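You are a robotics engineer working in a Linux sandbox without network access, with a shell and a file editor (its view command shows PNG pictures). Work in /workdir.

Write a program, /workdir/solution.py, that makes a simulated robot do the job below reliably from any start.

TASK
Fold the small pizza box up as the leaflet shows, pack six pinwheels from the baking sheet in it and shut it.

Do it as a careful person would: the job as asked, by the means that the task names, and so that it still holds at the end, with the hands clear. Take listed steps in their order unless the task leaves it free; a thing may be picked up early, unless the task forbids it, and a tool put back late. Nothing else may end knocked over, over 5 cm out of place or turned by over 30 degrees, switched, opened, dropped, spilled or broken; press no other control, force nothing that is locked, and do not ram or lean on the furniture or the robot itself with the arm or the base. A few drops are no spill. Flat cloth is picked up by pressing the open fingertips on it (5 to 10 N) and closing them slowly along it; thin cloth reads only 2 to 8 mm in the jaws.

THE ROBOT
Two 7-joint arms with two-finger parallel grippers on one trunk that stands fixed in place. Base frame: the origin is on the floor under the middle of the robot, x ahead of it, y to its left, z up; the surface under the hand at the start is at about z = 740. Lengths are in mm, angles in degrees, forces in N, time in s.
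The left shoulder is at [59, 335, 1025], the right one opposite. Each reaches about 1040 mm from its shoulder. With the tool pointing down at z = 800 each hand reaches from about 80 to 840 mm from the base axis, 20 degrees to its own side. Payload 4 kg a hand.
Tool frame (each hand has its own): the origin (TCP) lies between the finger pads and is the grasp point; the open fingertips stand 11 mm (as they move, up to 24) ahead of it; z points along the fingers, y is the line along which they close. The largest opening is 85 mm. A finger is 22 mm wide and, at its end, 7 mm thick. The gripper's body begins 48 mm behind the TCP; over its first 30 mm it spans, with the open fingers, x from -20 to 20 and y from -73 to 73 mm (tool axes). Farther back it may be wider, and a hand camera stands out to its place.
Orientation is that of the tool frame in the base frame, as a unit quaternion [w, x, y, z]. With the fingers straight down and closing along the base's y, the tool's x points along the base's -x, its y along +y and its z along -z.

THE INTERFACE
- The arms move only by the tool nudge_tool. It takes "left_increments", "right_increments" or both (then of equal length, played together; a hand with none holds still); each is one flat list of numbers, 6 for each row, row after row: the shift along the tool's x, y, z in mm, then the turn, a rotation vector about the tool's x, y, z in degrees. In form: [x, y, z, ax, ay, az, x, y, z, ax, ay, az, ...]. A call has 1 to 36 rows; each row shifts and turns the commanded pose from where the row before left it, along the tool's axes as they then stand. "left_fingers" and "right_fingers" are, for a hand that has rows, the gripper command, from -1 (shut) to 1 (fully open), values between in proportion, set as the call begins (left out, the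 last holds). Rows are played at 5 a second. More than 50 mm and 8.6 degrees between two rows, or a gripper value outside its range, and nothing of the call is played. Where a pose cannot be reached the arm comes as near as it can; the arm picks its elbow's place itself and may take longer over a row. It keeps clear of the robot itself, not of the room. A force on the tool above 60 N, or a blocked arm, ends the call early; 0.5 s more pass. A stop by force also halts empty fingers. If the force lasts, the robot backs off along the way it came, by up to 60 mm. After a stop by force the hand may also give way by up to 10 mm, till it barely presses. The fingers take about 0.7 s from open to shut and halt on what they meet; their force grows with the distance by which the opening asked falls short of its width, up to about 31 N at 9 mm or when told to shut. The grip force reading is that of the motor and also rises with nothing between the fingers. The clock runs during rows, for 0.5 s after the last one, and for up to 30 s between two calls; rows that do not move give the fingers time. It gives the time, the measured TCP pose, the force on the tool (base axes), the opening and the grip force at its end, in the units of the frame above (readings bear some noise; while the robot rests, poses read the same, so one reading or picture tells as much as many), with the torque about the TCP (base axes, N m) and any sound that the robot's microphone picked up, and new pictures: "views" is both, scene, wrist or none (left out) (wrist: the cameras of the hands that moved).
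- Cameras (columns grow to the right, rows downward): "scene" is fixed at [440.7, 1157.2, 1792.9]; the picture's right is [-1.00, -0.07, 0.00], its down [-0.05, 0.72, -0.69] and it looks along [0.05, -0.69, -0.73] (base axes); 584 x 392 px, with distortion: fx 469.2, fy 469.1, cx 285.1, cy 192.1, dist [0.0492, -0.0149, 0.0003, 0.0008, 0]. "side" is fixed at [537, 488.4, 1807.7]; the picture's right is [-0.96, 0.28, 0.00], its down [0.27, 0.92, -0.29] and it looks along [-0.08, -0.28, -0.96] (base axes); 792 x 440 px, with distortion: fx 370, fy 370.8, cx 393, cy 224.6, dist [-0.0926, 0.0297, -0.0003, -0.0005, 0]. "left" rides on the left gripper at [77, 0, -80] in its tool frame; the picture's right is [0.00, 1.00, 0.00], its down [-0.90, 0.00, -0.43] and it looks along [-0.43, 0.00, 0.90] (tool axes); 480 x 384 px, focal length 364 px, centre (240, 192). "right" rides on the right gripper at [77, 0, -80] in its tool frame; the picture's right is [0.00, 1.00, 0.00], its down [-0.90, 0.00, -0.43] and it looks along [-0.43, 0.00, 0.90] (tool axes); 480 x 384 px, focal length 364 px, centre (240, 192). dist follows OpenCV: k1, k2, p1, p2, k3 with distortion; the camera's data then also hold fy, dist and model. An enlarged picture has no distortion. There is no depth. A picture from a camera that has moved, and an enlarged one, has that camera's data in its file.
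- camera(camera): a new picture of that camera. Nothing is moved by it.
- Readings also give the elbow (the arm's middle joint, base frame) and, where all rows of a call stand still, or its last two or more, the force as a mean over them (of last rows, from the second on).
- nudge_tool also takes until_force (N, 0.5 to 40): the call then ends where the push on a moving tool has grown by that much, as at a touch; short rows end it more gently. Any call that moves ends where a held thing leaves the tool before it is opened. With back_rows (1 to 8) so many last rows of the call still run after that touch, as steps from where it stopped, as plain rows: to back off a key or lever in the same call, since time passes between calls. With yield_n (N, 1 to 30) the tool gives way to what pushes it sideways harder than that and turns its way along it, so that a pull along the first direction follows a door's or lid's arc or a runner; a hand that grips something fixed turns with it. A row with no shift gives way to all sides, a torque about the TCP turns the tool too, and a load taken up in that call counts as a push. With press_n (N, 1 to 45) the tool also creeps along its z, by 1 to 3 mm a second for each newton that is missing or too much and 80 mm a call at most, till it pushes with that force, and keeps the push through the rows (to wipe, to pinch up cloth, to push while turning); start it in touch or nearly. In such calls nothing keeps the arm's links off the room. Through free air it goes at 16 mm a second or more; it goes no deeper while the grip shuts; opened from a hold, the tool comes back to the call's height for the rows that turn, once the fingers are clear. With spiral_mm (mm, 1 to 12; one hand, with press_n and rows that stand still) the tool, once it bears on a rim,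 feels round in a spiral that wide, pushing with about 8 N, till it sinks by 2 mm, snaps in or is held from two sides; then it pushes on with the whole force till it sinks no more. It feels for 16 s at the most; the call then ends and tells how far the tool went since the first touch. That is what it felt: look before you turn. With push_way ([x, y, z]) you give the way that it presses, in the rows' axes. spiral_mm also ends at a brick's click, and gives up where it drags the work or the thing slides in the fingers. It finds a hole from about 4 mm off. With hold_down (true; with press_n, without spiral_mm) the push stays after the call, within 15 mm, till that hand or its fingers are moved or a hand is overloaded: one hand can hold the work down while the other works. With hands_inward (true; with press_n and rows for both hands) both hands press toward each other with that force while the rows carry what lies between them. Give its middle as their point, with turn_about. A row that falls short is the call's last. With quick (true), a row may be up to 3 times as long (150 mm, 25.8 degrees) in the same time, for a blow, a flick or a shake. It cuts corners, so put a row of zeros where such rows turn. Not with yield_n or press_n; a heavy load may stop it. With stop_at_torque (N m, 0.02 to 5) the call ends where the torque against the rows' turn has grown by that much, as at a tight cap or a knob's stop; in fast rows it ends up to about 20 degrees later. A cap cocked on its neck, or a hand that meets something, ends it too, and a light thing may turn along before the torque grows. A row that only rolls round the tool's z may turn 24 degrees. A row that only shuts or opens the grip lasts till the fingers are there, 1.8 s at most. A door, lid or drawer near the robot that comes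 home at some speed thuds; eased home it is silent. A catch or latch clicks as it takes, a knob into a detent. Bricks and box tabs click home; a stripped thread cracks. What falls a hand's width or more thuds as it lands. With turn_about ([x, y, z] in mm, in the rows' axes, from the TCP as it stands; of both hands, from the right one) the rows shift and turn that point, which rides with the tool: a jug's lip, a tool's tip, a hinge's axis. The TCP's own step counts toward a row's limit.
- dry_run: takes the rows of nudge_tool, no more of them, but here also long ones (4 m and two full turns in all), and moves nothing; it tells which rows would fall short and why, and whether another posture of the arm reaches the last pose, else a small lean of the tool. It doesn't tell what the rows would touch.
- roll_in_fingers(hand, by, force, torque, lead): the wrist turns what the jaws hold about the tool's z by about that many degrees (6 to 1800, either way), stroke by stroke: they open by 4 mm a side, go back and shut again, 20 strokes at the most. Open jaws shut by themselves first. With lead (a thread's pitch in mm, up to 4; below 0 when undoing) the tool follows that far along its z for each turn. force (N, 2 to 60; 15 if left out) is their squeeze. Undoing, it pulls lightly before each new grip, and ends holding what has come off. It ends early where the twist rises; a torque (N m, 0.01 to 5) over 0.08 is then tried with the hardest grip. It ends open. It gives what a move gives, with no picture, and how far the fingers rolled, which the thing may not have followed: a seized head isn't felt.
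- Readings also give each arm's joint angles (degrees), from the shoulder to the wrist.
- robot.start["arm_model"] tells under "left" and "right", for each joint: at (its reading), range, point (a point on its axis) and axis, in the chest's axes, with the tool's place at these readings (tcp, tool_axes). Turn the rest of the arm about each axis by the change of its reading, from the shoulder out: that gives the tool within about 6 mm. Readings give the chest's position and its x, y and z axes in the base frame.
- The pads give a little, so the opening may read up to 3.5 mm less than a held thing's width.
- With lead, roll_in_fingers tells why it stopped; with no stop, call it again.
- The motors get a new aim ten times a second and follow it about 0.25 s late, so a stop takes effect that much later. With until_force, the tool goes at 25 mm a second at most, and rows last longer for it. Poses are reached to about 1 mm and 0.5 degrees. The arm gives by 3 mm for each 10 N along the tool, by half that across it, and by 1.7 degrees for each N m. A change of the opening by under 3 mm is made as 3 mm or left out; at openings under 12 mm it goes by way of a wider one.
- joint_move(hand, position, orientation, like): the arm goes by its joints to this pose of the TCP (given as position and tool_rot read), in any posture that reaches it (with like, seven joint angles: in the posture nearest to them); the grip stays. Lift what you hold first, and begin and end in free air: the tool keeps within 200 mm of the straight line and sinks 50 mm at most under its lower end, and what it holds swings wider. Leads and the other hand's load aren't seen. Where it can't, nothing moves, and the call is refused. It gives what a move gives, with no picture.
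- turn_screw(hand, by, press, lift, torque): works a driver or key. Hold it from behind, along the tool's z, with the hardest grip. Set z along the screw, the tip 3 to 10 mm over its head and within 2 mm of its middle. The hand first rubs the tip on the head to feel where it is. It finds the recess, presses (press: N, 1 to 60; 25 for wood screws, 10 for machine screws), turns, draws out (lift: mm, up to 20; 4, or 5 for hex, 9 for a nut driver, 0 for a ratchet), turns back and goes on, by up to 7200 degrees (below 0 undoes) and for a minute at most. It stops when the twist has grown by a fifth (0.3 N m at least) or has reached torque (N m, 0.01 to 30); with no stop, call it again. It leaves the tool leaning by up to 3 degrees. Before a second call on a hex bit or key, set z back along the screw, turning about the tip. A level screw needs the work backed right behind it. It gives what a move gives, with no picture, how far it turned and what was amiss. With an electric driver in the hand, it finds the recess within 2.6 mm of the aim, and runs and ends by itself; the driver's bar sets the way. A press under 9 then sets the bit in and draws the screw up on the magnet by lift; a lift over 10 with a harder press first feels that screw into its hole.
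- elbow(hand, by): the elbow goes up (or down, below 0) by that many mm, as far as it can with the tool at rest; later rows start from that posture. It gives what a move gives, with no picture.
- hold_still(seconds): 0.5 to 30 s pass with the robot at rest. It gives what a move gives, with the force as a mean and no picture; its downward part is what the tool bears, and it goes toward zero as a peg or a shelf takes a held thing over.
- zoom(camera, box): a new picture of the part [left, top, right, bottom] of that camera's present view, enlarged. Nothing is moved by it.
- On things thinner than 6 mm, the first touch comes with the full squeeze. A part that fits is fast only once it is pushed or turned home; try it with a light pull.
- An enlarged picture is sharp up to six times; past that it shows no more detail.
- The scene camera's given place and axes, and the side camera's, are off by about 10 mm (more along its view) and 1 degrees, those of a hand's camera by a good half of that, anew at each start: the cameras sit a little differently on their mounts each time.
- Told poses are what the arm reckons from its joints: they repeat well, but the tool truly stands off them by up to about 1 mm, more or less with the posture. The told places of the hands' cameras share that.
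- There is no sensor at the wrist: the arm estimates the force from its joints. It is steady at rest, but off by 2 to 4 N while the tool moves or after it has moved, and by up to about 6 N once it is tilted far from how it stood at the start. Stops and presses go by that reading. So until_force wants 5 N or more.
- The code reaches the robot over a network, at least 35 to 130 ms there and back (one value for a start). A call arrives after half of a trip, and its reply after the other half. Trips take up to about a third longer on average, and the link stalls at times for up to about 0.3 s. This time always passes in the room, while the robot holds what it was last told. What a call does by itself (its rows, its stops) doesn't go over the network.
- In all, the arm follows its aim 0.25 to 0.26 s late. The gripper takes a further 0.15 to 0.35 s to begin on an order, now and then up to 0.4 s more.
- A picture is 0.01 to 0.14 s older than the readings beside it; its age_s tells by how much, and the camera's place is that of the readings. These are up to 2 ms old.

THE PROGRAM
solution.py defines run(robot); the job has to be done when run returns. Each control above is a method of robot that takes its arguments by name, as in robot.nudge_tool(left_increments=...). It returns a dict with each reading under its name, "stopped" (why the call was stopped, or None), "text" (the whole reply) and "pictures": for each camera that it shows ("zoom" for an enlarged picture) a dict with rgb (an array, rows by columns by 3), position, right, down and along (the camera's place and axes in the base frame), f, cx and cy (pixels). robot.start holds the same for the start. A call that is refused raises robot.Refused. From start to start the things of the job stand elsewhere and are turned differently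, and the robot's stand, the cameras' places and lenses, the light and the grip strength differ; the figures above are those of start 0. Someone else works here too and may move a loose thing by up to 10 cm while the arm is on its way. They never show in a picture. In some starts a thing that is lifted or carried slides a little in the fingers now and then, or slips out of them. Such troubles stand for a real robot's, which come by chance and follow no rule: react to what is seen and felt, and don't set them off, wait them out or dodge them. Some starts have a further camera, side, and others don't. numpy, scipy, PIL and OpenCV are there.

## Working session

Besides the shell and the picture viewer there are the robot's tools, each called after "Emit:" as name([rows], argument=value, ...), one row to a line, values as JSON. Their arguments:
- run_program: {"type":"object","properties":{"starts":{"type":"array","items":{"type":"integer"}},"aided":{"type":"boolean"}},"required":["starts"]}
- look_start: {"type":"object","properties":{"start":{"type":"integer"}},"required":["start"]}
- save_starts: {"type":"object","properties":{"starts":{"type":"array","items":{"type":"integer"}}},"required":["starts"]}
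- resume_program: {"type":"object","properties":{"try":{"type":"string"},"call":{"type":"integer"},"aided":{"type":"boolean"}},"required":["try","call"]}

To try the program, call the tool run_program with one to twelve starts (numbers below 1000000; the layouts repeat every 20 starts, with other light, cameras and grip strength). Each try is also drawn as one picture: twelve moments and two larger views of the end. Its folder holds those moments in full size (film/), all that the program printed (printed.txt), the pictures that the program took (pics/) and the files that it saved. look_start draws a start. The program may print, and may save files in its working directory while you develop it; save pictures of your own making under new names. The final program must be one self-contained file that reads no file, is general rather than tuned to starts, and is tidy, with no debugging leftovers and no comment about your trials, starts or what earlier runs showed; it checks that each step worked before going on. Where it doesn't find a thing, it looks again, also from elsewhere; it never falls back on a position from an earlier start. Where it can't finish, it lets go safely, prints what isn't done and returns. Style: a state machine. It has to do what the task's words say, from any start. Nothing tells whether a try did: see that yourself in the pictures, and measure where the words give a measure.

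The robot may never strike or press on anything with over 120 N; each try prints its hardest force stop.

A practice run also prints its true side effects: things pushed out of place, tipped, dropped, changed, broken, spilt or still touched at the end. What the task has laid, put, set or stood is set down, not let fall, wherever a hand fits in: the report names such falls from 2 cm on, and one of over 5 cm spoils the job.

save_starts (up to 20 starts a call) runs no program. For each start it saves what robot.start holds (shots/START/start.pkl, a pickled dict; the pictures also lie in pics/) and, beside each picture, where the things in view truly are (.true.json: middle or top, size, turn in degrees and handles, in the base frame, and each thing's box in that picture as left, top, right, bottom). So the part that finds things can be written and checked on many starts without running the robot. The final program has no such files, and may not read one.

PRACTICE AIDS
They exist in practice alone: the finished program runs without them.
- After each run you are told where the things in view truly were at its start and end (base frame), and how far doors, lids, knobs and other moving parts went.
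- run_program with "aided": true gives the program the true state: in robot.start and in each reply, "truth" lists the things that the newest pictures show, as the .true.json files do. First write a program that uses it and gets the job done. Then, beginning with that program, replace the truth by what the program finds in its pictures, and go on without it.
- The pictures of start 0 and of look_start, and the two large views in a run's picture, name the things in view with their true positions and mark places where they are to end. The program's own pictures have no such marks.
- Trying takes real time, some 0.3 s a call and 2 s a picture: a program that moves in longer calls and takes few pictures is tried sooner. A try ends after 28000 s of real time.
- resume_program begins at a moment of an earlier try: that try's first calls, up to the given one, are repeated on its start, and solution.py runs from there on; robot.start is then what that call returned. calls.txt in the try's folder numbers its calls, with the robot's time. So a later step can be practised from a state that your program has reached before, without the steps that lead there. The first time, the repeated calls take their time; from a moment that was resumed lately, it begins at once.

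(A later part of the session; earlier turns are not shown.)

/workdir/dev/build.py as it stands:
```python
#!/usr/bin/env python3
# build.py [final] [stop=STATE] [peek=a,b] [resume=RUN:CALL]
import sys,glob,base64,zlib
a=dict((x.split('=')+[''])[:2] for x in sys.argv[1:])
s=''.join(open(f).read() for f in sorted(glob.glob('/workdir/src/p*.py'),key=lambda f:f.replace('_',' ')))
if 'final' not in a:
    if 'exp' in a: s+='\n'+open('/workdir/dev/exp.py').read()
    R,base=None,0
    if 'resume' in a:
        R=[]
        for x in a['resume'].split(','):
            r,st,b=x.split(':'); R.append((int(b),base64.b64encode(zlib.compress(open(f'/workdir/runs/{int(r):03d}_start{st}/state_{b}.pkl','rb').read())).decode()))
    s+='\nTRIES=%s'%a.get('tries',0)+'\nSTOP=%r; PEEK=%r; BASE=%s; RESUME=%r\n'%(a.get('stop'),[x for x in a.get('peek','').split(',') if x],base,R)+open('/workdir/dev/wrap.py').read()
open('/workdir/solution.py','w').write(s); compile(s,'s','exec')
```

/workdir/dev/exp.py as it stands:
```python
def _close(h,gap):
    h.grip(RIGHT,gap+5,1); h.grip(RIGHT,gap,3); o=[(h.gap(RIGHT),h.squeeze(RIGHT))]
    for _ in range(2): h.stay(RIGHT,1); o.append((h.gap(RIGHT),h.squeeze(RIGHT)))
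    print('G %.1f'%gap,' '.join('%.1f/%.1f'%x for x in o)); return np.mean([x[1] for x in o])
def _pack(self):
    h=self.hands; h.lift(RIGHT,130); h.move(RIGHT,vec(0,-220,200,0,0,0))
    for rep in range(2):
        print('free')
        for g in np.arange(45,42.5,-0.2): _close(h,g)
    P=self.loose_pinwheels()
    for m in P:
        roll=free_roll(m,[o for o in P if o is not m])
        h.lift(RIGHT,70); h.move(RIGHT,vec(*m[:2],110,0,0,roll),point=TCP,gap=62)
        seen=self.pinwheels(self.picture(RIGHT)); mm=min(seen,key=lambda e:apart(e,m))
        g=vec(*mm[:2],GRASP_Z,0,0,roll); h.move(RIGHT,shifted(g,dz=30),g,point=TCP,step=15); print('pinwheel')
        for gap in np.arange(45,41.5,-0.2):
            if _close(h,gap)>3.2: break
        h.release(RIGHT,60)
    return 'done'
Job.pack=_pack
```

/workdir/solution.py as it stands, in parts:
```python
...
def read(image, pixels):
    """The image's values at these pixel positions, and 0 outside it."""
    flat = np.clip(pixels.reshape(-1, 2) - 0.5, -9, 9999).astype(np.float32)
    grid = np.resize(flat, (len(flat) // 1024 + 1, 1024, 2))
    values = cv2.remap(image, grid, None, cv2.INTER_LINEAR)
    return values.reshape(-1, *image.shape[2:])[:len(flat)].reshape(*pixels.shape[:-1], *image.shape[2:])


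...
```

```bash
cd /workdir; cat src/p4_job.py
```

```text
# ---------------------------------------------------------------- the job

SIDES = (FAR, NEAR)
LID_PANELS = ["back wall", "lid", "flap", wing_name(NEAR), wing_name(FAR)]
FRONT_PANELS = ["front wall", "wall top", "inner wall"]
OVERVIEW = vec(10, 60, 300, 0, 0, 180)
WHOLE_BOX = [vec(0, 100, 370, 0, 0, 270), vec(0, 300, 370, 0, 0, 270)]
OVER_LID = vec(0, 260, 370, 0, -10, 270)
FROM_NEAR, FROM_FRONT = vec(-130, 20, 290, -15, 0, 0), vec(0, -150, 190, 0, -20, -270)
OVER_FRONT = vec(0, -150, 270, 0, -20, -270)
BEHIND_TRAY = vec(0, 170, 290, 0, 5, 270)
OVER_FRONT_EARS, OVER_FRONT_WALL = vec(-20, -110, 250, 0, -12, -90), vec(0, -150, 230, 0, -10, 0)
ELSEWHERE = [(0, 0, 0), (-40, -30, 30), (30, 20, 50)]
SPRUNG_BACK = {"front wall": 51.0, "wall top": 57.0, "inner wall": 50.0}
LOCKED = {"front wall": 89.5, "wall top": 85.0, "inner wall": 94.0,
          **{side_name(su): 88.8 for su in SIDES}, **{ear_name(su, -1): 89.6 for su in SIDES}}
LYING_BACK = {"back wall": 29.0, "lid": 0.0, **dict.fromkeys(LID_PANELS[2:], 68.0)}
HALF_SHUT = {"back wall": 89.5, "lid": 64.0, "flap": 68.0, **{wing_name(su): 90.0 for su in SIDES},
             **{ear_name(su, 1): 90.0 for su in SIDES}}
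SHUT = {**HALF_SHUT, "lid": 90.0, "flap": 92.0}


# After trouble in a state: the state to go on with, and the panels that may have been left at any angle.
RECOVERY = {
    "fold_sides": ("fold_sides", [name for su in SIDES for name in side_panels(su)]),
    "fold_front_ears": ("fold_front_ears", FRONT_EARS),
    "lift_front_wall": ("lift_front_wall", FRONT_PANELS),
    "roll_front_wall": ("lift_front_wall", FRONT_PANELS),
    "lock_front_wall": ("lift_front_wall", FRONT_PANELS),
    "fold_back_ears": ("fold_back_ears", [ear_name(su, 1) for su in SIDES]),
    "fold_back_wall": ("fold_back_wall", LID_PANELS),
    "fold_lid_edges": ("fold_lid_edges", LID_PANELS[2:]),
    **dict.fromkeys(("shut_wings", "inspect_wings", "shut_flap"), ("inspect_lid", [])),
}


class Job:
    """A state machine.  Each state does a step, checks it and names the next state.

    After Trouble the hands let go and the box is sought again; each state
    measures what is done already and does only the rest.
    """

    TRIES = 4

    def __init__(self, robot):
        self.hands = Hands(robot)
        self.errors, self.tints = {LEFT: np.zeros(7), RIGHT: np.zeros(7)}, {}
        self.box = Box(Frame(430, 200))
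        self.table, self.sheet, self.filled = None, None, []

    def run(self, state="find_blank"):
        entries, doubtful = Counter(), None
        while state != "done" and entries[state] < self.TRIES:
            entries[state] += 1
            try:
                if doubtful is not None and state not in ("find_blank", "inspect_lid"):
                    self.find_box_again(doubtful)
                state, doubtful = getattr(self, state)(), None
            except Trouble as trouble:
                print(f"{state}: {trouble}")
                state, doubtful = RECOVERY.get(state, (state, []))
                self.let_go()
        if state == "done":
            print("The box is folded, packed with six pinwheels and shut.")
        else:
            self.let_go()
            print(f"Not done: {state.replace('_', ' ')} and the steps after it.")

    def let_go(self):
        """Open both hands a little and take them up, as far as that goes; first the one that was at work."""
        for hand in sorted((LEFT, RIGHT), key=lambda hand: hand != self.hands.moved_last):
            try:
                if hand not in self.hands.holding:
                    self.hands.release(hand, min(WIDE, self.hands.gap(hand) + 20))
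                self.hands.lift(hand, 320)
            except Trouble as trouble:
                print(f"letting go: {trouble}")

    def park(self, hand):
        """Take a hand out of the other's way."""
        self.hands.lift(hand, 130)
        roll = self.hands.pose(hand)[5]
        self.hands.move(hand, vec(0, 300, 330, 5, 10, roll) if hand == LEFT else vec(-20, -330, 260, 0, -10, roll))

    # looking

    def believe(self, box):
        self.box, self.hands.frame = box, box.frame

    def picture(self, hand):
        self.hands.stay(hand, 1)
        shot = self.hands.call("camera", camera=hand)["pictures"][hand]
        return View(shot, self.errors[hand], self.hands.balls(), self.tints.get(hand))

    def picture_from(self, hand, pose):
        self.hands.lift(hand, 130)
        self.hands.move(hand, pose, gap=WIDE)
        return self.picture(hand)

    def sight(self, views, unsure, doubtful):
        """Fit the box to the pictures; `unsure` gives, for some lists of panels, the first one's likely angles."""
        expected = replace(self.box, doubtful=doubtful)
        loose = {name: 2.0 for name, angle in expected.angles.items() if angle and angle != LOCKED.get(name)}
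        fits = []
        for lost in (False, True):
            rough = fit(views, search(views, expected, 135, 36) if lost else expected, loose, reaches=(12, 8, 5))
            for order in permutations(unsure):
                box = rough.box
                for names, (low, high) in order:
                    box = box.having({names[0]: scan_angle(views, box, names, np.arange(low, high + 1, 2.0))})
                fits.append(fit(views, box, {**loose, **{names[0]: 5.0 for names, _ in unsure}},
                                reaches=(8, 5, 3, 3, 2)))
            best = max(fits, key=lambda seen: seen.share)
            if best.sure:
                break
        return best

    def look(self, hand, poses, *unsure, doubtful=()):
        """From one or two poses, find the box and the angles in `unsure`; looks from elsewhere if need be."""
        views = []
        for shift in ELSEWHERE:
            views += [self.picture_from(hand, shifted(pose, *shift)) for pose in np.atleast_2d(poses)]
            seen = self.sight(views[-2:], unsure, doubtful)
            placed = seen.sure or (seen.good and seen.box.frame.offset(self.box.frame) < 30)
            if placed and all(max(seen.panel_shares.get(name, 0) for name in names) > 0.4 for names, _ in unsure):
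                self.believe(replace(seen.box, doubtful=()))
                return views[-1]
        raise Trouble("the box could not be made out")

    def look_at_ear(self, hand, pose, su, sv):
        name = ear_name(su, sv)
        for shift in ELSEWHERE:
            view = self.look(hand, shifted(pose, *shift), doubtful=[name])
            angle = ear_angle(view, self.box, su, sv)
            if angle is not None:
                self.box = self.box.having({name: angle})
                return angle
        raise Trouble(f"the {name} could not be made out")

    def find_box_again(self, doubtful):
        for hand in (RIGHT, LEFT):
            with suppress(Trouble):
                self.hands.go_home(hand)
        self.look(LEFT, WHOLE_BOX, doubtful=doubtful)

    def calibrate(self, hand, poses):
        """Picture the flat blank from several sides, and fit its place together with the camera's errors."""
        views = [self.picture_from(hand, pose) for pose in poses]
        self.errors[hand][:] = 0
        seen = fit(views, self.box, cameras=[self.errors[hand]], reaches=WIDE_REACHES)
        if min(fit([view], seen.box, reaches=(2,)).share for view in views) < 0.7:
            self.errors[hand][:] = 0
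            raise Trouble(f"the {hand} camera's pictures of the blank disagree")
        self.tints[hand] = np.median([view.tint for view in views], axis=0)
        self.believe(seen.box)
        return views

    # states

    def find_blank(self):
        self.hands.frame = Frame()
        self.hands.go_home(RIGHT)
        self.hands.go_home(LEFT)
        for x, y in ((430, 270), (430, 80), (430, 460), (560, 270), (330, 270)):
            view = self.picture_from(LEFT, vec(x, y, 420, 12, 0, 0))
            self.errors[LEFT][:] = 0
            guess = search([view], Box(Frame(x, y - 70)), 220, 60)
            rough = fit([view], guess, cameras=[view.error], reaches=WIDE_REACHES)
            seen = fit([view], rough.box, reaches=(2,))
            if seen.share > 0.75 and seen.spread < 1:
                break
        else:
            raise Trouble("no blank in sight")
        self.believe(seen.box)
        views = self.calibrate(LEFT, [vec(0, -80, 300, 5, 0, 30), vec(30, 230, 270, 0, 0, 180),
                                      vec(30, 40, 350, 0, 0, 270), vec(20, -60, 230, 0, 0, 180)])
        self.table = Table([view, *views, self.picture_from(LEFT, vec(20, 330, 350, 0, 0, 90))], self.box)
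        return "place_blank"

    def place_blank(self):
        """Bring the blank to where both arms reach all of it."""
        table, goal = self.table, self.table.best_place()
        for _ in range(8):
            self.look(LEFT, OVERVIEW)
            now = self.box.frame
            turn, way = goal.yaw - now.yaw, math.hypot(goal.x - now.x, goal.y - now.y)
            if table.cost(now) < table.cost(goal) + 1.5 or (abs(turn) <= 2.5 and way < 5):
                return "calibrate_right"
            then = table.turning_place(now, goal) if abs(turn) > 2.5 else replace(goal, yaw=now.yaw)
            if abs(turn) > 2.5 and now.offset(then) < 20:
                turn_blank(self.hands, turn)
                then = replace(now, yaw=goal.yaw)
            else:
                slide_blank(self.hands, now.local((then.x, then.y, 0))[:2])
            self.believe(Box(then))
        raise Trouble("the blank does not go where it is pushed")

    def calibrate_right(self):
        self.park(LEFT)
        self.calibrate(RIGHT, [vec(-10, -90, 270, 0, -15, -20), vec(-10, -60, 220, 0, -20, -110),
                               vec(20, -100, 250, 0, -12, -190)])
        return "fold_sides"

    def hold_floor(self, hand):
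        if hand not in self.hands.holding:
            self.park(LEFT if hand == RIGHT else RIGHT)
            self.hands.lift(hand, 130)
            pose = vec(30, 20, 8.5, 10, 30, 270) if hand == LEFT else vec(-40, -40, 5, -10, -30, -20)
            self.hands.hold_down(hand, pose, 40)

    def fold_sides(self):
        for su in SIDES:
            hand, holder, roll = (LEFT, RIGHT, 270) if su == FAR else (RIGHT, LEFT, -90)
            name, outward, v = side_name(su), (su, 0), -10 if su == FAR else 0
            over = vec(0, 60, 260, 0, 5, roll) if su == FAR else vec(0, -70, 260, 0, -15, roll)
            unsure = side_panels(su), (0, 100)
            self.hold_floor(holder)
            for _ in range(6):
                self.look(hand, over, unsure)
                if self.box.angle(name) > 80:
                    break
                if self.box.angle(name) < 6:
                    scoop(self.hands, hand, (su * (SIDE_HINGE + SIDE_HEIGHT), v), outward, roll, 16, 28)
                    self.box = self.box.having({name: 10})
                else:
                    overfold(self.hands, hand, (su * SIDE_HINGE, v), outward, SIDE_HEIGHT, roll, 152,
                             (8 * su, 15 * su), 10)
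                    self.box = self.box.having({name: 84, ear_name(su, -1): -4, ear_name(su, 1): -4})
            else:
                raise Trouble(f"the {name} does not stand")
        return "fold_front_ears"

    def fold_front_ears(self):
        self.hold_floor(LEFT)
        for su in (NEAR, FAR):
            name = ear_name(su, -1)
            for angle in (138, 144, 150, None):
                if self.look_at_ear(RIGHT, OVER_FRONT_EARS, su, -1) > 72:
                    break
                if angle is None:
                    raise Trouble(f"the {name} does not stay in")
                fold_ear(self.hands, RIGHT, su, -1, (0, -5, -90), self.box.angle(side_name(su)), angle, 7)
                straighten_side(self.hands, su)
        return "lift_front_wall"

    def lift_front_wall(self):
        """Crease the wall's top while it lies on the table, then get the wall itself off the table."""
        hands = self.hands
        self.hold_floor(LEFT)
        for _ in range(8):
            self.look(RIGHT, [OVER_FRONT_EARS, OVER_FRONT_WALL], (FRONT_PANELS[1:], (0, 80)), (FRONT_PANELS, (0, 90)))
            wall, top = self.box.angle("front wall"), self.box.angle("wall top")
            if wall > 80:
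                return "lock_front_wall"
            if wall > 12 and top < 35:
                raise Trouble("the top of the front wall has unfolded")
            if wall > 12:
                return "roll_front_wall"
            if top < 5:
                scoop(hands, RIGHT, (12, INNER_EDGE), (0, -1), 0, 15, 42)
                self.box = self.box.having({"wall top": 12})
            elif top < 45:
                overfold(hands, RIGHT, (12, TOP_HINGE), (0, -1), TOP_HINGE - INNER_EDGE, 0, 116, (0, -8), 7, first=8)
                self.box = self.box.having({"wall top": 57, "inner wall": 3})
            else:
                scoop(hands, RIGHT, (12, -152.5), (0, -1), 0, 15, 32, gap=76, clear=34)
                self.box = self.box.having({"front wall": 18})
        raise Trouble("the front wall does not come off the table")

    def roll_front_wall(self):
        self.hold_floor(LEFT)
        self.hands.clicks = 0
        raise_front_wall(self.hands, self.box.angle("front wall"))
        self.box = self.box.having(SPRUNG_BACK)
        roll_inner_wall(self.hands)
        pinch_inner_wall(self.hands)
        self.box = self.box.having(LOCKED)
        return "lock_front_wall"

    def lock_front_wall(self):
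        self.hold_floor(LEFT)
        for force in (20, 28, 36):
            double = align_tabs(self.hands)
            self.box = self.box.having(LOCKED if double else SPRUNG_BACK)
            if not double:
                return "lift_front_wall"
            press_tabs(self.hands, force)
            if self.hands.clicks >= 2:
                break
        if not self.hands.clicks:
            raise Trouble("the tabs did not click home")
        return "fold_back_ears"

    def fold_back_ears(self):
        over = vec(10, 120, 250, 5, 5, 270)
        self.hands.lift(RIGHT, 130)
        self.look(LEFT, over)
        pinch_front(self.hands, RIGHT, 0)
        for su in SIDES:
            name = ear_name(su, 1)
            for angle in (150, 154, 158, None):
                if self.look_at_ear(LEFT, over, su, 1) > 79:
                    break
                if angle is None:
                    raise Trouble(f"the {name} does not stay in")
                fold_ear(self.hands, LEFT, su, 1, (10 if su == NEAR else 0, 8, 270), 88.8, angle, 5)
        self.hands.release(RIGHT, 36)
        return "fold_back_wall"

    def fold_back_wall(self):
        hands = self.hands
        self.park(RIGHT)
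        self.look(LEFT, vec(10, 0, 260, 0, 0, 180), (LID_PANELS, (0, 60)))
        slide = float(np.clip(self.box.frame.y - 125, 20, 95))
        pinch_front(hands, LEFT, 180)
        tip_tray(hands, slide)
        hands.release(LEFT, 36)
        x, y, _ = self.box.frame.world(-slide * V)
        self.believe(Box(replace(self.box.frame, x=x, y=y), {**self.box.angles, "back wall": 29}))
        hands.lift(LEFT, 300)
        self.look(LEFT, OVER_LID, (LID_PANELS, (0, 60)))
        if self.box.angle("back wall") < 15:
            raise Trouble("the back wall lies flat again")
        return "fold_lid_edges"

    def fold_lid_edges(self):
        self.hands.move(RIGHT, vec(0, DOUBLE_WALL, 150, 0, 0, 0))
        pinch_front(self.hands, RIGHT, 0)
        for name, su in ((wing_name(FAR), FAR), (wing_name(NEAR), NEAR), ("flap", 0)):
            for tried in range(3):
                self.look(LEFT, OVER_LID, ([name], (-6, 100)))
                if self.box.angle(name) > 58 - 4 * tried:
                    break
                if tried == 2:
                    raise Trouble(f"the {name} does not stay folded")
                slope = self.box.angle("back wall")
                if su:
                    fold_wing(self.hands, su, slope, self.box.angle(name))
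                else:
                    fold_flap(self.hands, slope, self.box.angle(name))
                self.box = self.box.having({name: 68})
        self.hands.release(RIGHT, 36)
        self.hands.lift(RIGHT, 130)
        return "pack"

    def pinwheels(self, view):
        return [self.box.frame.local(middle) for middle in find_pinwheels(view, self.table.edge)]

    def loose_pinwheels(self):
        """Seek pinwheels outside the box: first where the last ones were, then all around."""
        places = [(460, -220), (620, -220), (460, -400), (620, -400), (360, -60), (600, -30), (340, 140)]
        for x, y in [self.sheet, *places] if self.sheet else places:
            u, v, _ = self.box.frame.local((x, y, 0))
            seen = self.pinwheels(self.picture_from(RIGHT, vec(u - 60, v, 270, 0, -10 * (y > -100), 0)))
            loose = [middle for middle in seen if abs(middle[:2]).max() > 100]
            if loose:
                self.sheet = tuple(self.box.frame.world(np.mean(loose, axis=0))[:2])
                return loose
        raise Trouble("no more pinwheels in sight")

    def holds_food(self):
        return shows_held(self.picture(RIGHT), self.hands)

    def open_low(self, pose):
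        """Open the fingers just over pinwheel height: they seem empty, but nothing must fall if they are not."""
        self.hands.move(RIGHT, shifted(pose, dz=17), point=TCP, step=15)
        self.hands.release(RIGHT, 53)

    def pick(self, middle, others):
        """Take the pinwheel that was seen at `middle`; tells whether it is in the fingers."""
        hands, roll = self.hands, free_roll(middle, others)
        for _ in range(3):
            hands.move(RIGHT, vec(*middle[:2], HOVER_Z + 25 * (middle[1] > -170), 0, 0, roll), point=TCP, gap=62)
            aimed, seen = middle, self.pinwheels(self.picture(RIGHT))
            middle = min(seen, key=lambda each: apart(each, aimed), default=None)
            if middle is None or apart(middle, aimed) > 30:
                return False
            if apart(middle, aimed) < 10:
                break
        grasp = vec(*middle[:2], GRASP_Z, 0, 0, roll)
        hands.move(RIGHT, shifted(grasp, dz=30), grasp, point=TCP, step=15)
        if not grip_gently(hands):
            hands.release(RIGHT, 53)
            return False
        hands.move(RIGHT, shifted(grasp, dz=32), point=TCP, step=10)
        if self.holds_food():
            return True
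        self.open_low(grasp)
        return False

    def put(self, spot):
        """Carry the pinwheel over the front wall and set it down on its spot."""
        hands = self.hands
        pose = hands.pose(RIGHT, TCP)
        low = vec(spot[0], -150, pose[2], 0, 0, pose[5]) if pose[1] < -150 else pose
        down = vec(*spot, GRASP_Z - SHEET_FLOOR + BOX_FLOOR - 0.3, 0, 0, 0)
        over = vec(*spot, OVER_WALL_Z, 0, 0, 0)
        hands.move(RIGHT, low, vec(*low[:2], OVER_WALL_Z, *low[3:]), over, point=TCP, step=20)
        with suppress(Trouble):
            self.look(LEFT, BEHIND_TRAY)
        hands.move(RIGHT, over, shifted(down, dz=32), point=TCP, step=15)
        if self.holds_food():
            hands.move(RIGHT, shifted(down, dz=8), down, point=TCP, step=6)
            hands.release(RIGHT, 53)
            self.filled.append(spot)
        else:
            self.open_low(down)

    def pack(self):
        """Set the pinwheels down one by one.  One that has fallen into the box is taken up and set down anew."""
        for _ in range(12):
            self.hands.lift(RIGHT, 130)
            self.hands.move(RIGHT, vec(0, -220, 200, 0, 0, 0))
            view = self.look(LEFT, BEHIND_TRAY)
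            covered = [spot for spot in SPOTS
                       if dough_at(view, patch(self.box.frame.world((*spot, PINWHEEL_Z)), 10, 2.0)).mean() > 0.3]
            self.filled = [spot for spot in self.filled if spot in covered]
            if len(self.filled) == len(SPOTS):
                return "shut_wings"
            astray = [middle for middle in self.pinwheels(view) if abs(middle[:2]).max() < 100
                      and all(apart(middle, spot) > 15 for spot in self.filled)]
            *others, middle = sorted(astray or self.loose_pinwheels(), key=lambda each: each[1])
            spot = min((spot for spot in SPOTS if spot not in self.filled),
                       key=lambda spot: (spot in covered and apart(spot, middle) > 40,
                                         apart(spot, middle) * len(astray)))
            if self.pick(middle, others + self.filled):
                self.put(spot)
        raise Trouble("not all six pinwheels are in the box")

    def shut_wings(self):
        hands = self.hands
        hands.move(RIGHT, vec(-150, -80, 280, -8, -14, -55), point=TCP, gap=60)
        self.look(LEFT, OVER_LID, (LID_PANELS, (0, 60)))
        if self.box.angle("back wall") > 48:
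            raise Trouble("the lid does not lie back")
        raise_lid(hands, self.box.angle("back wall"))
        guide_wings(hands)
        hands.move(LEFT, shifted(hands.pose(LEFT), 5, 20, 60))
        keep_lid_down(hands, 66)
        hands.move(RIGHT, shifted(hands.pose(RIGHT), -5, 10, 70))
        return "inspect_wings"

    def inspect_wings(self):
        self.box = self.box.having(HALF_SHUT)
        self.look(RIGHT, FROM_FRONT, (LID_PANELS[1:], (40, 80)), *[([wing_name(su)], (60, 100)) for su in SIDES])
        if min(self.box.angle(wing_name(su)) for su in SIDES) < 83:
            raise Trouble("a wing is outside the box")
        return "shut_flap"

    def shut_flap(self):
        hands = self.hands
        hands.move(RIGHT, vec(0, -110, 190, 0, -15, 0))
        take_flap(hands)
        tuck_flap(hands)
        press_lid(hands)
        hands.move(LEFT, vec(0, 140, 40, 0, 0, 270), vec(0, 160, 200, 0, 0, 270))
        return "inspect_lid"

    def inspect_lid(self):
        """With the hands off, see how the lid stands."""
        self.park(LEFT)
        self.hands.wait(5)
        views = [self.picture_from(RIGHT, pose) for pose in (FROM_NEAR, OVER_FRONT)]
        frame = fit(views, replace(self.box.having(SHUT), doubtful=LID_PANELS), reaches=(12, 8, 5, 3)).box.frame
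        self.believe(replace(self.box, frame=frame))
        lid = lid_angle(views, self.box)
        if lid is None:
            self.box = self.box.having(LYING_BACK)
            return "shut_wings"
        if lid < 71:
            keep_lid_down(self.hands, min(lid, 66))
            return "inspect_wings"
        if lid < 87:
            return "shut_flap"
        self.park(RIGHT)
        return "done"


def run(robot):
    Job(robot).run()
```

```bash
for i in $(seq 1 57); do pgrep -f /tmp/ev.py >/dev/null || break; sleep 10; done; pgrep -fa "python3.* /tmp/ev.py"
```

```text
(no output)
```

```bash
for i in $(seq 1 57); do kill -0 15296 2>/dev/null || break; sleep 10; done; kill -0 15296 && echo running
```

```text
running
```

```bash
for i in $(seq 1 57); do kill -0 15296 2>/dev/null || break; sleep 10; done; kill -0 15296 && echo running; python3 /tmp/cmp.py | grep -v "^    ('8.*zzzz" | sed '/^old moved/,/right shares/d'; cat /tmp/new.txt
```

```text
594 594 16
place_blank      n= 55 share min 0.92->0.92 med 1.00->1.00 spr 0.38->0.38 ang 0.0->0.0 psh 1.00->1.00 df 0.01
fold_sides       n= 99 share min 0.92->0.92 med 0.99->0.99 spr 0.57->0.57 ang 4.8->4.8 psh 1.00->1.00 df 0.03
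fold_front_ears  n= 66 share min 0.85->0.85 med 0.95->0.95 spr 0.68->0.68 ang 70.5->70.5 psh 0.00->0.00 df 0.00
lift_front_wall  n= 65 share min 0.84->0.85 med 0.91->0.92 spr 0.52->0.53 ang 2.1->2.1 psh 0.77->0.86 df 0.11
fold_back_ears   n= 81 share min 0.64->0.83 med 0.92->0.98 spr 0.44->0.44 ang 0.6->0.6 psh 0.00->0.00 df 0.01
fold_back_wall   n= 32 share min 0.84->0.89 med 0.92->0.94 spr 0.43->0.43 ang 0.0->0.0 psh 1.00->1.00 df 0.00
fold_lid_edges   n= 98 share min 0.75->0.79 med 0.87->0.91 spr 0.60->0.60 ang 0.0->0.0 psh 0.65->0.65 df 0.13
shut_wings       n= 16 share min 0.62->0.70 med 0.85->0.91 spr 0.62->0.62 ang 0.0->0.0 psh 0.94->0.98 df 0.02
inspect_wings    n= 16 share min 0.91->0.96 med 0.97->0.99 spr 0.39->0.39 ang 5.4->5.4 psh 1.00->1.00 df 0.00
pack             n= 66 share min 0.70->0.85 med 0.83->0.91 spr 0.56->0.56 ang 0.0->0.0 psh 1.00->1.00 df 0.00
new moved wrong 161 of 594
    ('86:124', 28, 'lift_front_wall', (0.63, 0.85, 14.0, 80.11))
    ('87:114', 32, 'fold_back_ears', (0.7, 0.66, 65.45, 80.6))
    ('87:115', 34, 'fold_back_ears', (0.66, 0.79, 53.64, 153.1))
    ('87:118', 30, 'fold_back_ears', (0.78, 0.51, 62.48, 80.86))
    ('87:121', 32, 'fold_back_ears', (0.61, 0.96, 25.48, 42.03))
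    ('84:105', 36, 'fold_back_ears', (0.69, 0.77, 57.38, 115.29))
    ('84:106', 33, 'fold_back_ears', (0.79, 1.43, 194.98, 135.46))
    ('84:111', 31, 'fold_back_ears', (0.81, 0.49, 67.22, 128.22))
    ('84:112', 30, 'fold_back_ears', (0.76, 0.57, 66.81, 135.53))
    ('84:112', 31, 'fold_back_ears', (0.74, 0.61, 194.51, 134.05))
  right shares: <0.75 2 <0.8 4 of 433bash: kill: (15296) - No such process
```

```bash
cd /workdir; python3 dev/build.py final; md5sum solution.py; diff /tmp/final_088.py solution.py; awk 'length>120' solution.py | wc -l; python3 -m pyflakes solution.py 2>&1 | head; python3 -c "import ast;ast.parse(open('solution.py').read())"; grep -n "open(\|truth\|pickle\|imwrite" solution.py; cp solution.py /tmp/final_089.py; cp -r src /tmp/src_089
```

```text
c84007bafb43c834b47afe7995d8a342  solution.py
321a322,325
>     def greenness(self, pixels):
>         red, green, blue = np.moveaxis(read(self.rgb, pixels), -1, 0)
>         return (green - np.maximum(red, blue)) / (green + 20)
> 
391a396
>     found &= view.greenness(pixels + (offsets[best + 2, None] - 2.5) * normals) < 0.07
394a400,406
> def in_shade(view, pixels, normals):
>     """Where shaded card stands against a table that is as bright, so that only the colour tells its edge."""
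>     inner, outer = pixels - 2.5 * normals, pixels + 7 * normals
>     return ((view.greenness(inner) < 0.02) & (view.greenness(outer) > 0.03)
>             & (read(view.white, inner) < read(view.white, outer) + 15))
> 
> 
399c411
<     share: float                  # of the contour points in view, those that lie on a step
---
>     share: float                  # of the contour points in view, those that the pictures bear out
406a419,422
>     @property
>     def sure(self):
>         return self.good and self.share > 0.82
> 
441a458,459
>     hit |= np.concatenate([in_shade(view, view.project(edge.point), normals)
>                            for view, (edge, normals, _, _) in zip(views, traces)])
1413c1431
<             if best.good and best.share > 0.75:
---
>             if best.sure:
1423c1441,1442
<             if seen.good and all(max(seen.panel_shares.get(name, 0) for name in names) > 0.4 for names, _ in unsure):
---
>             placed = seen.sure or (seen.good and seen.box.frame.offset(self.box.frame) < 30)
>             if placed and all(max(seen.panel_shares.get(name, 0) for name in names) > 0.4 for names, _ in unsure):
0
python3.13: No module named pyflakes
```

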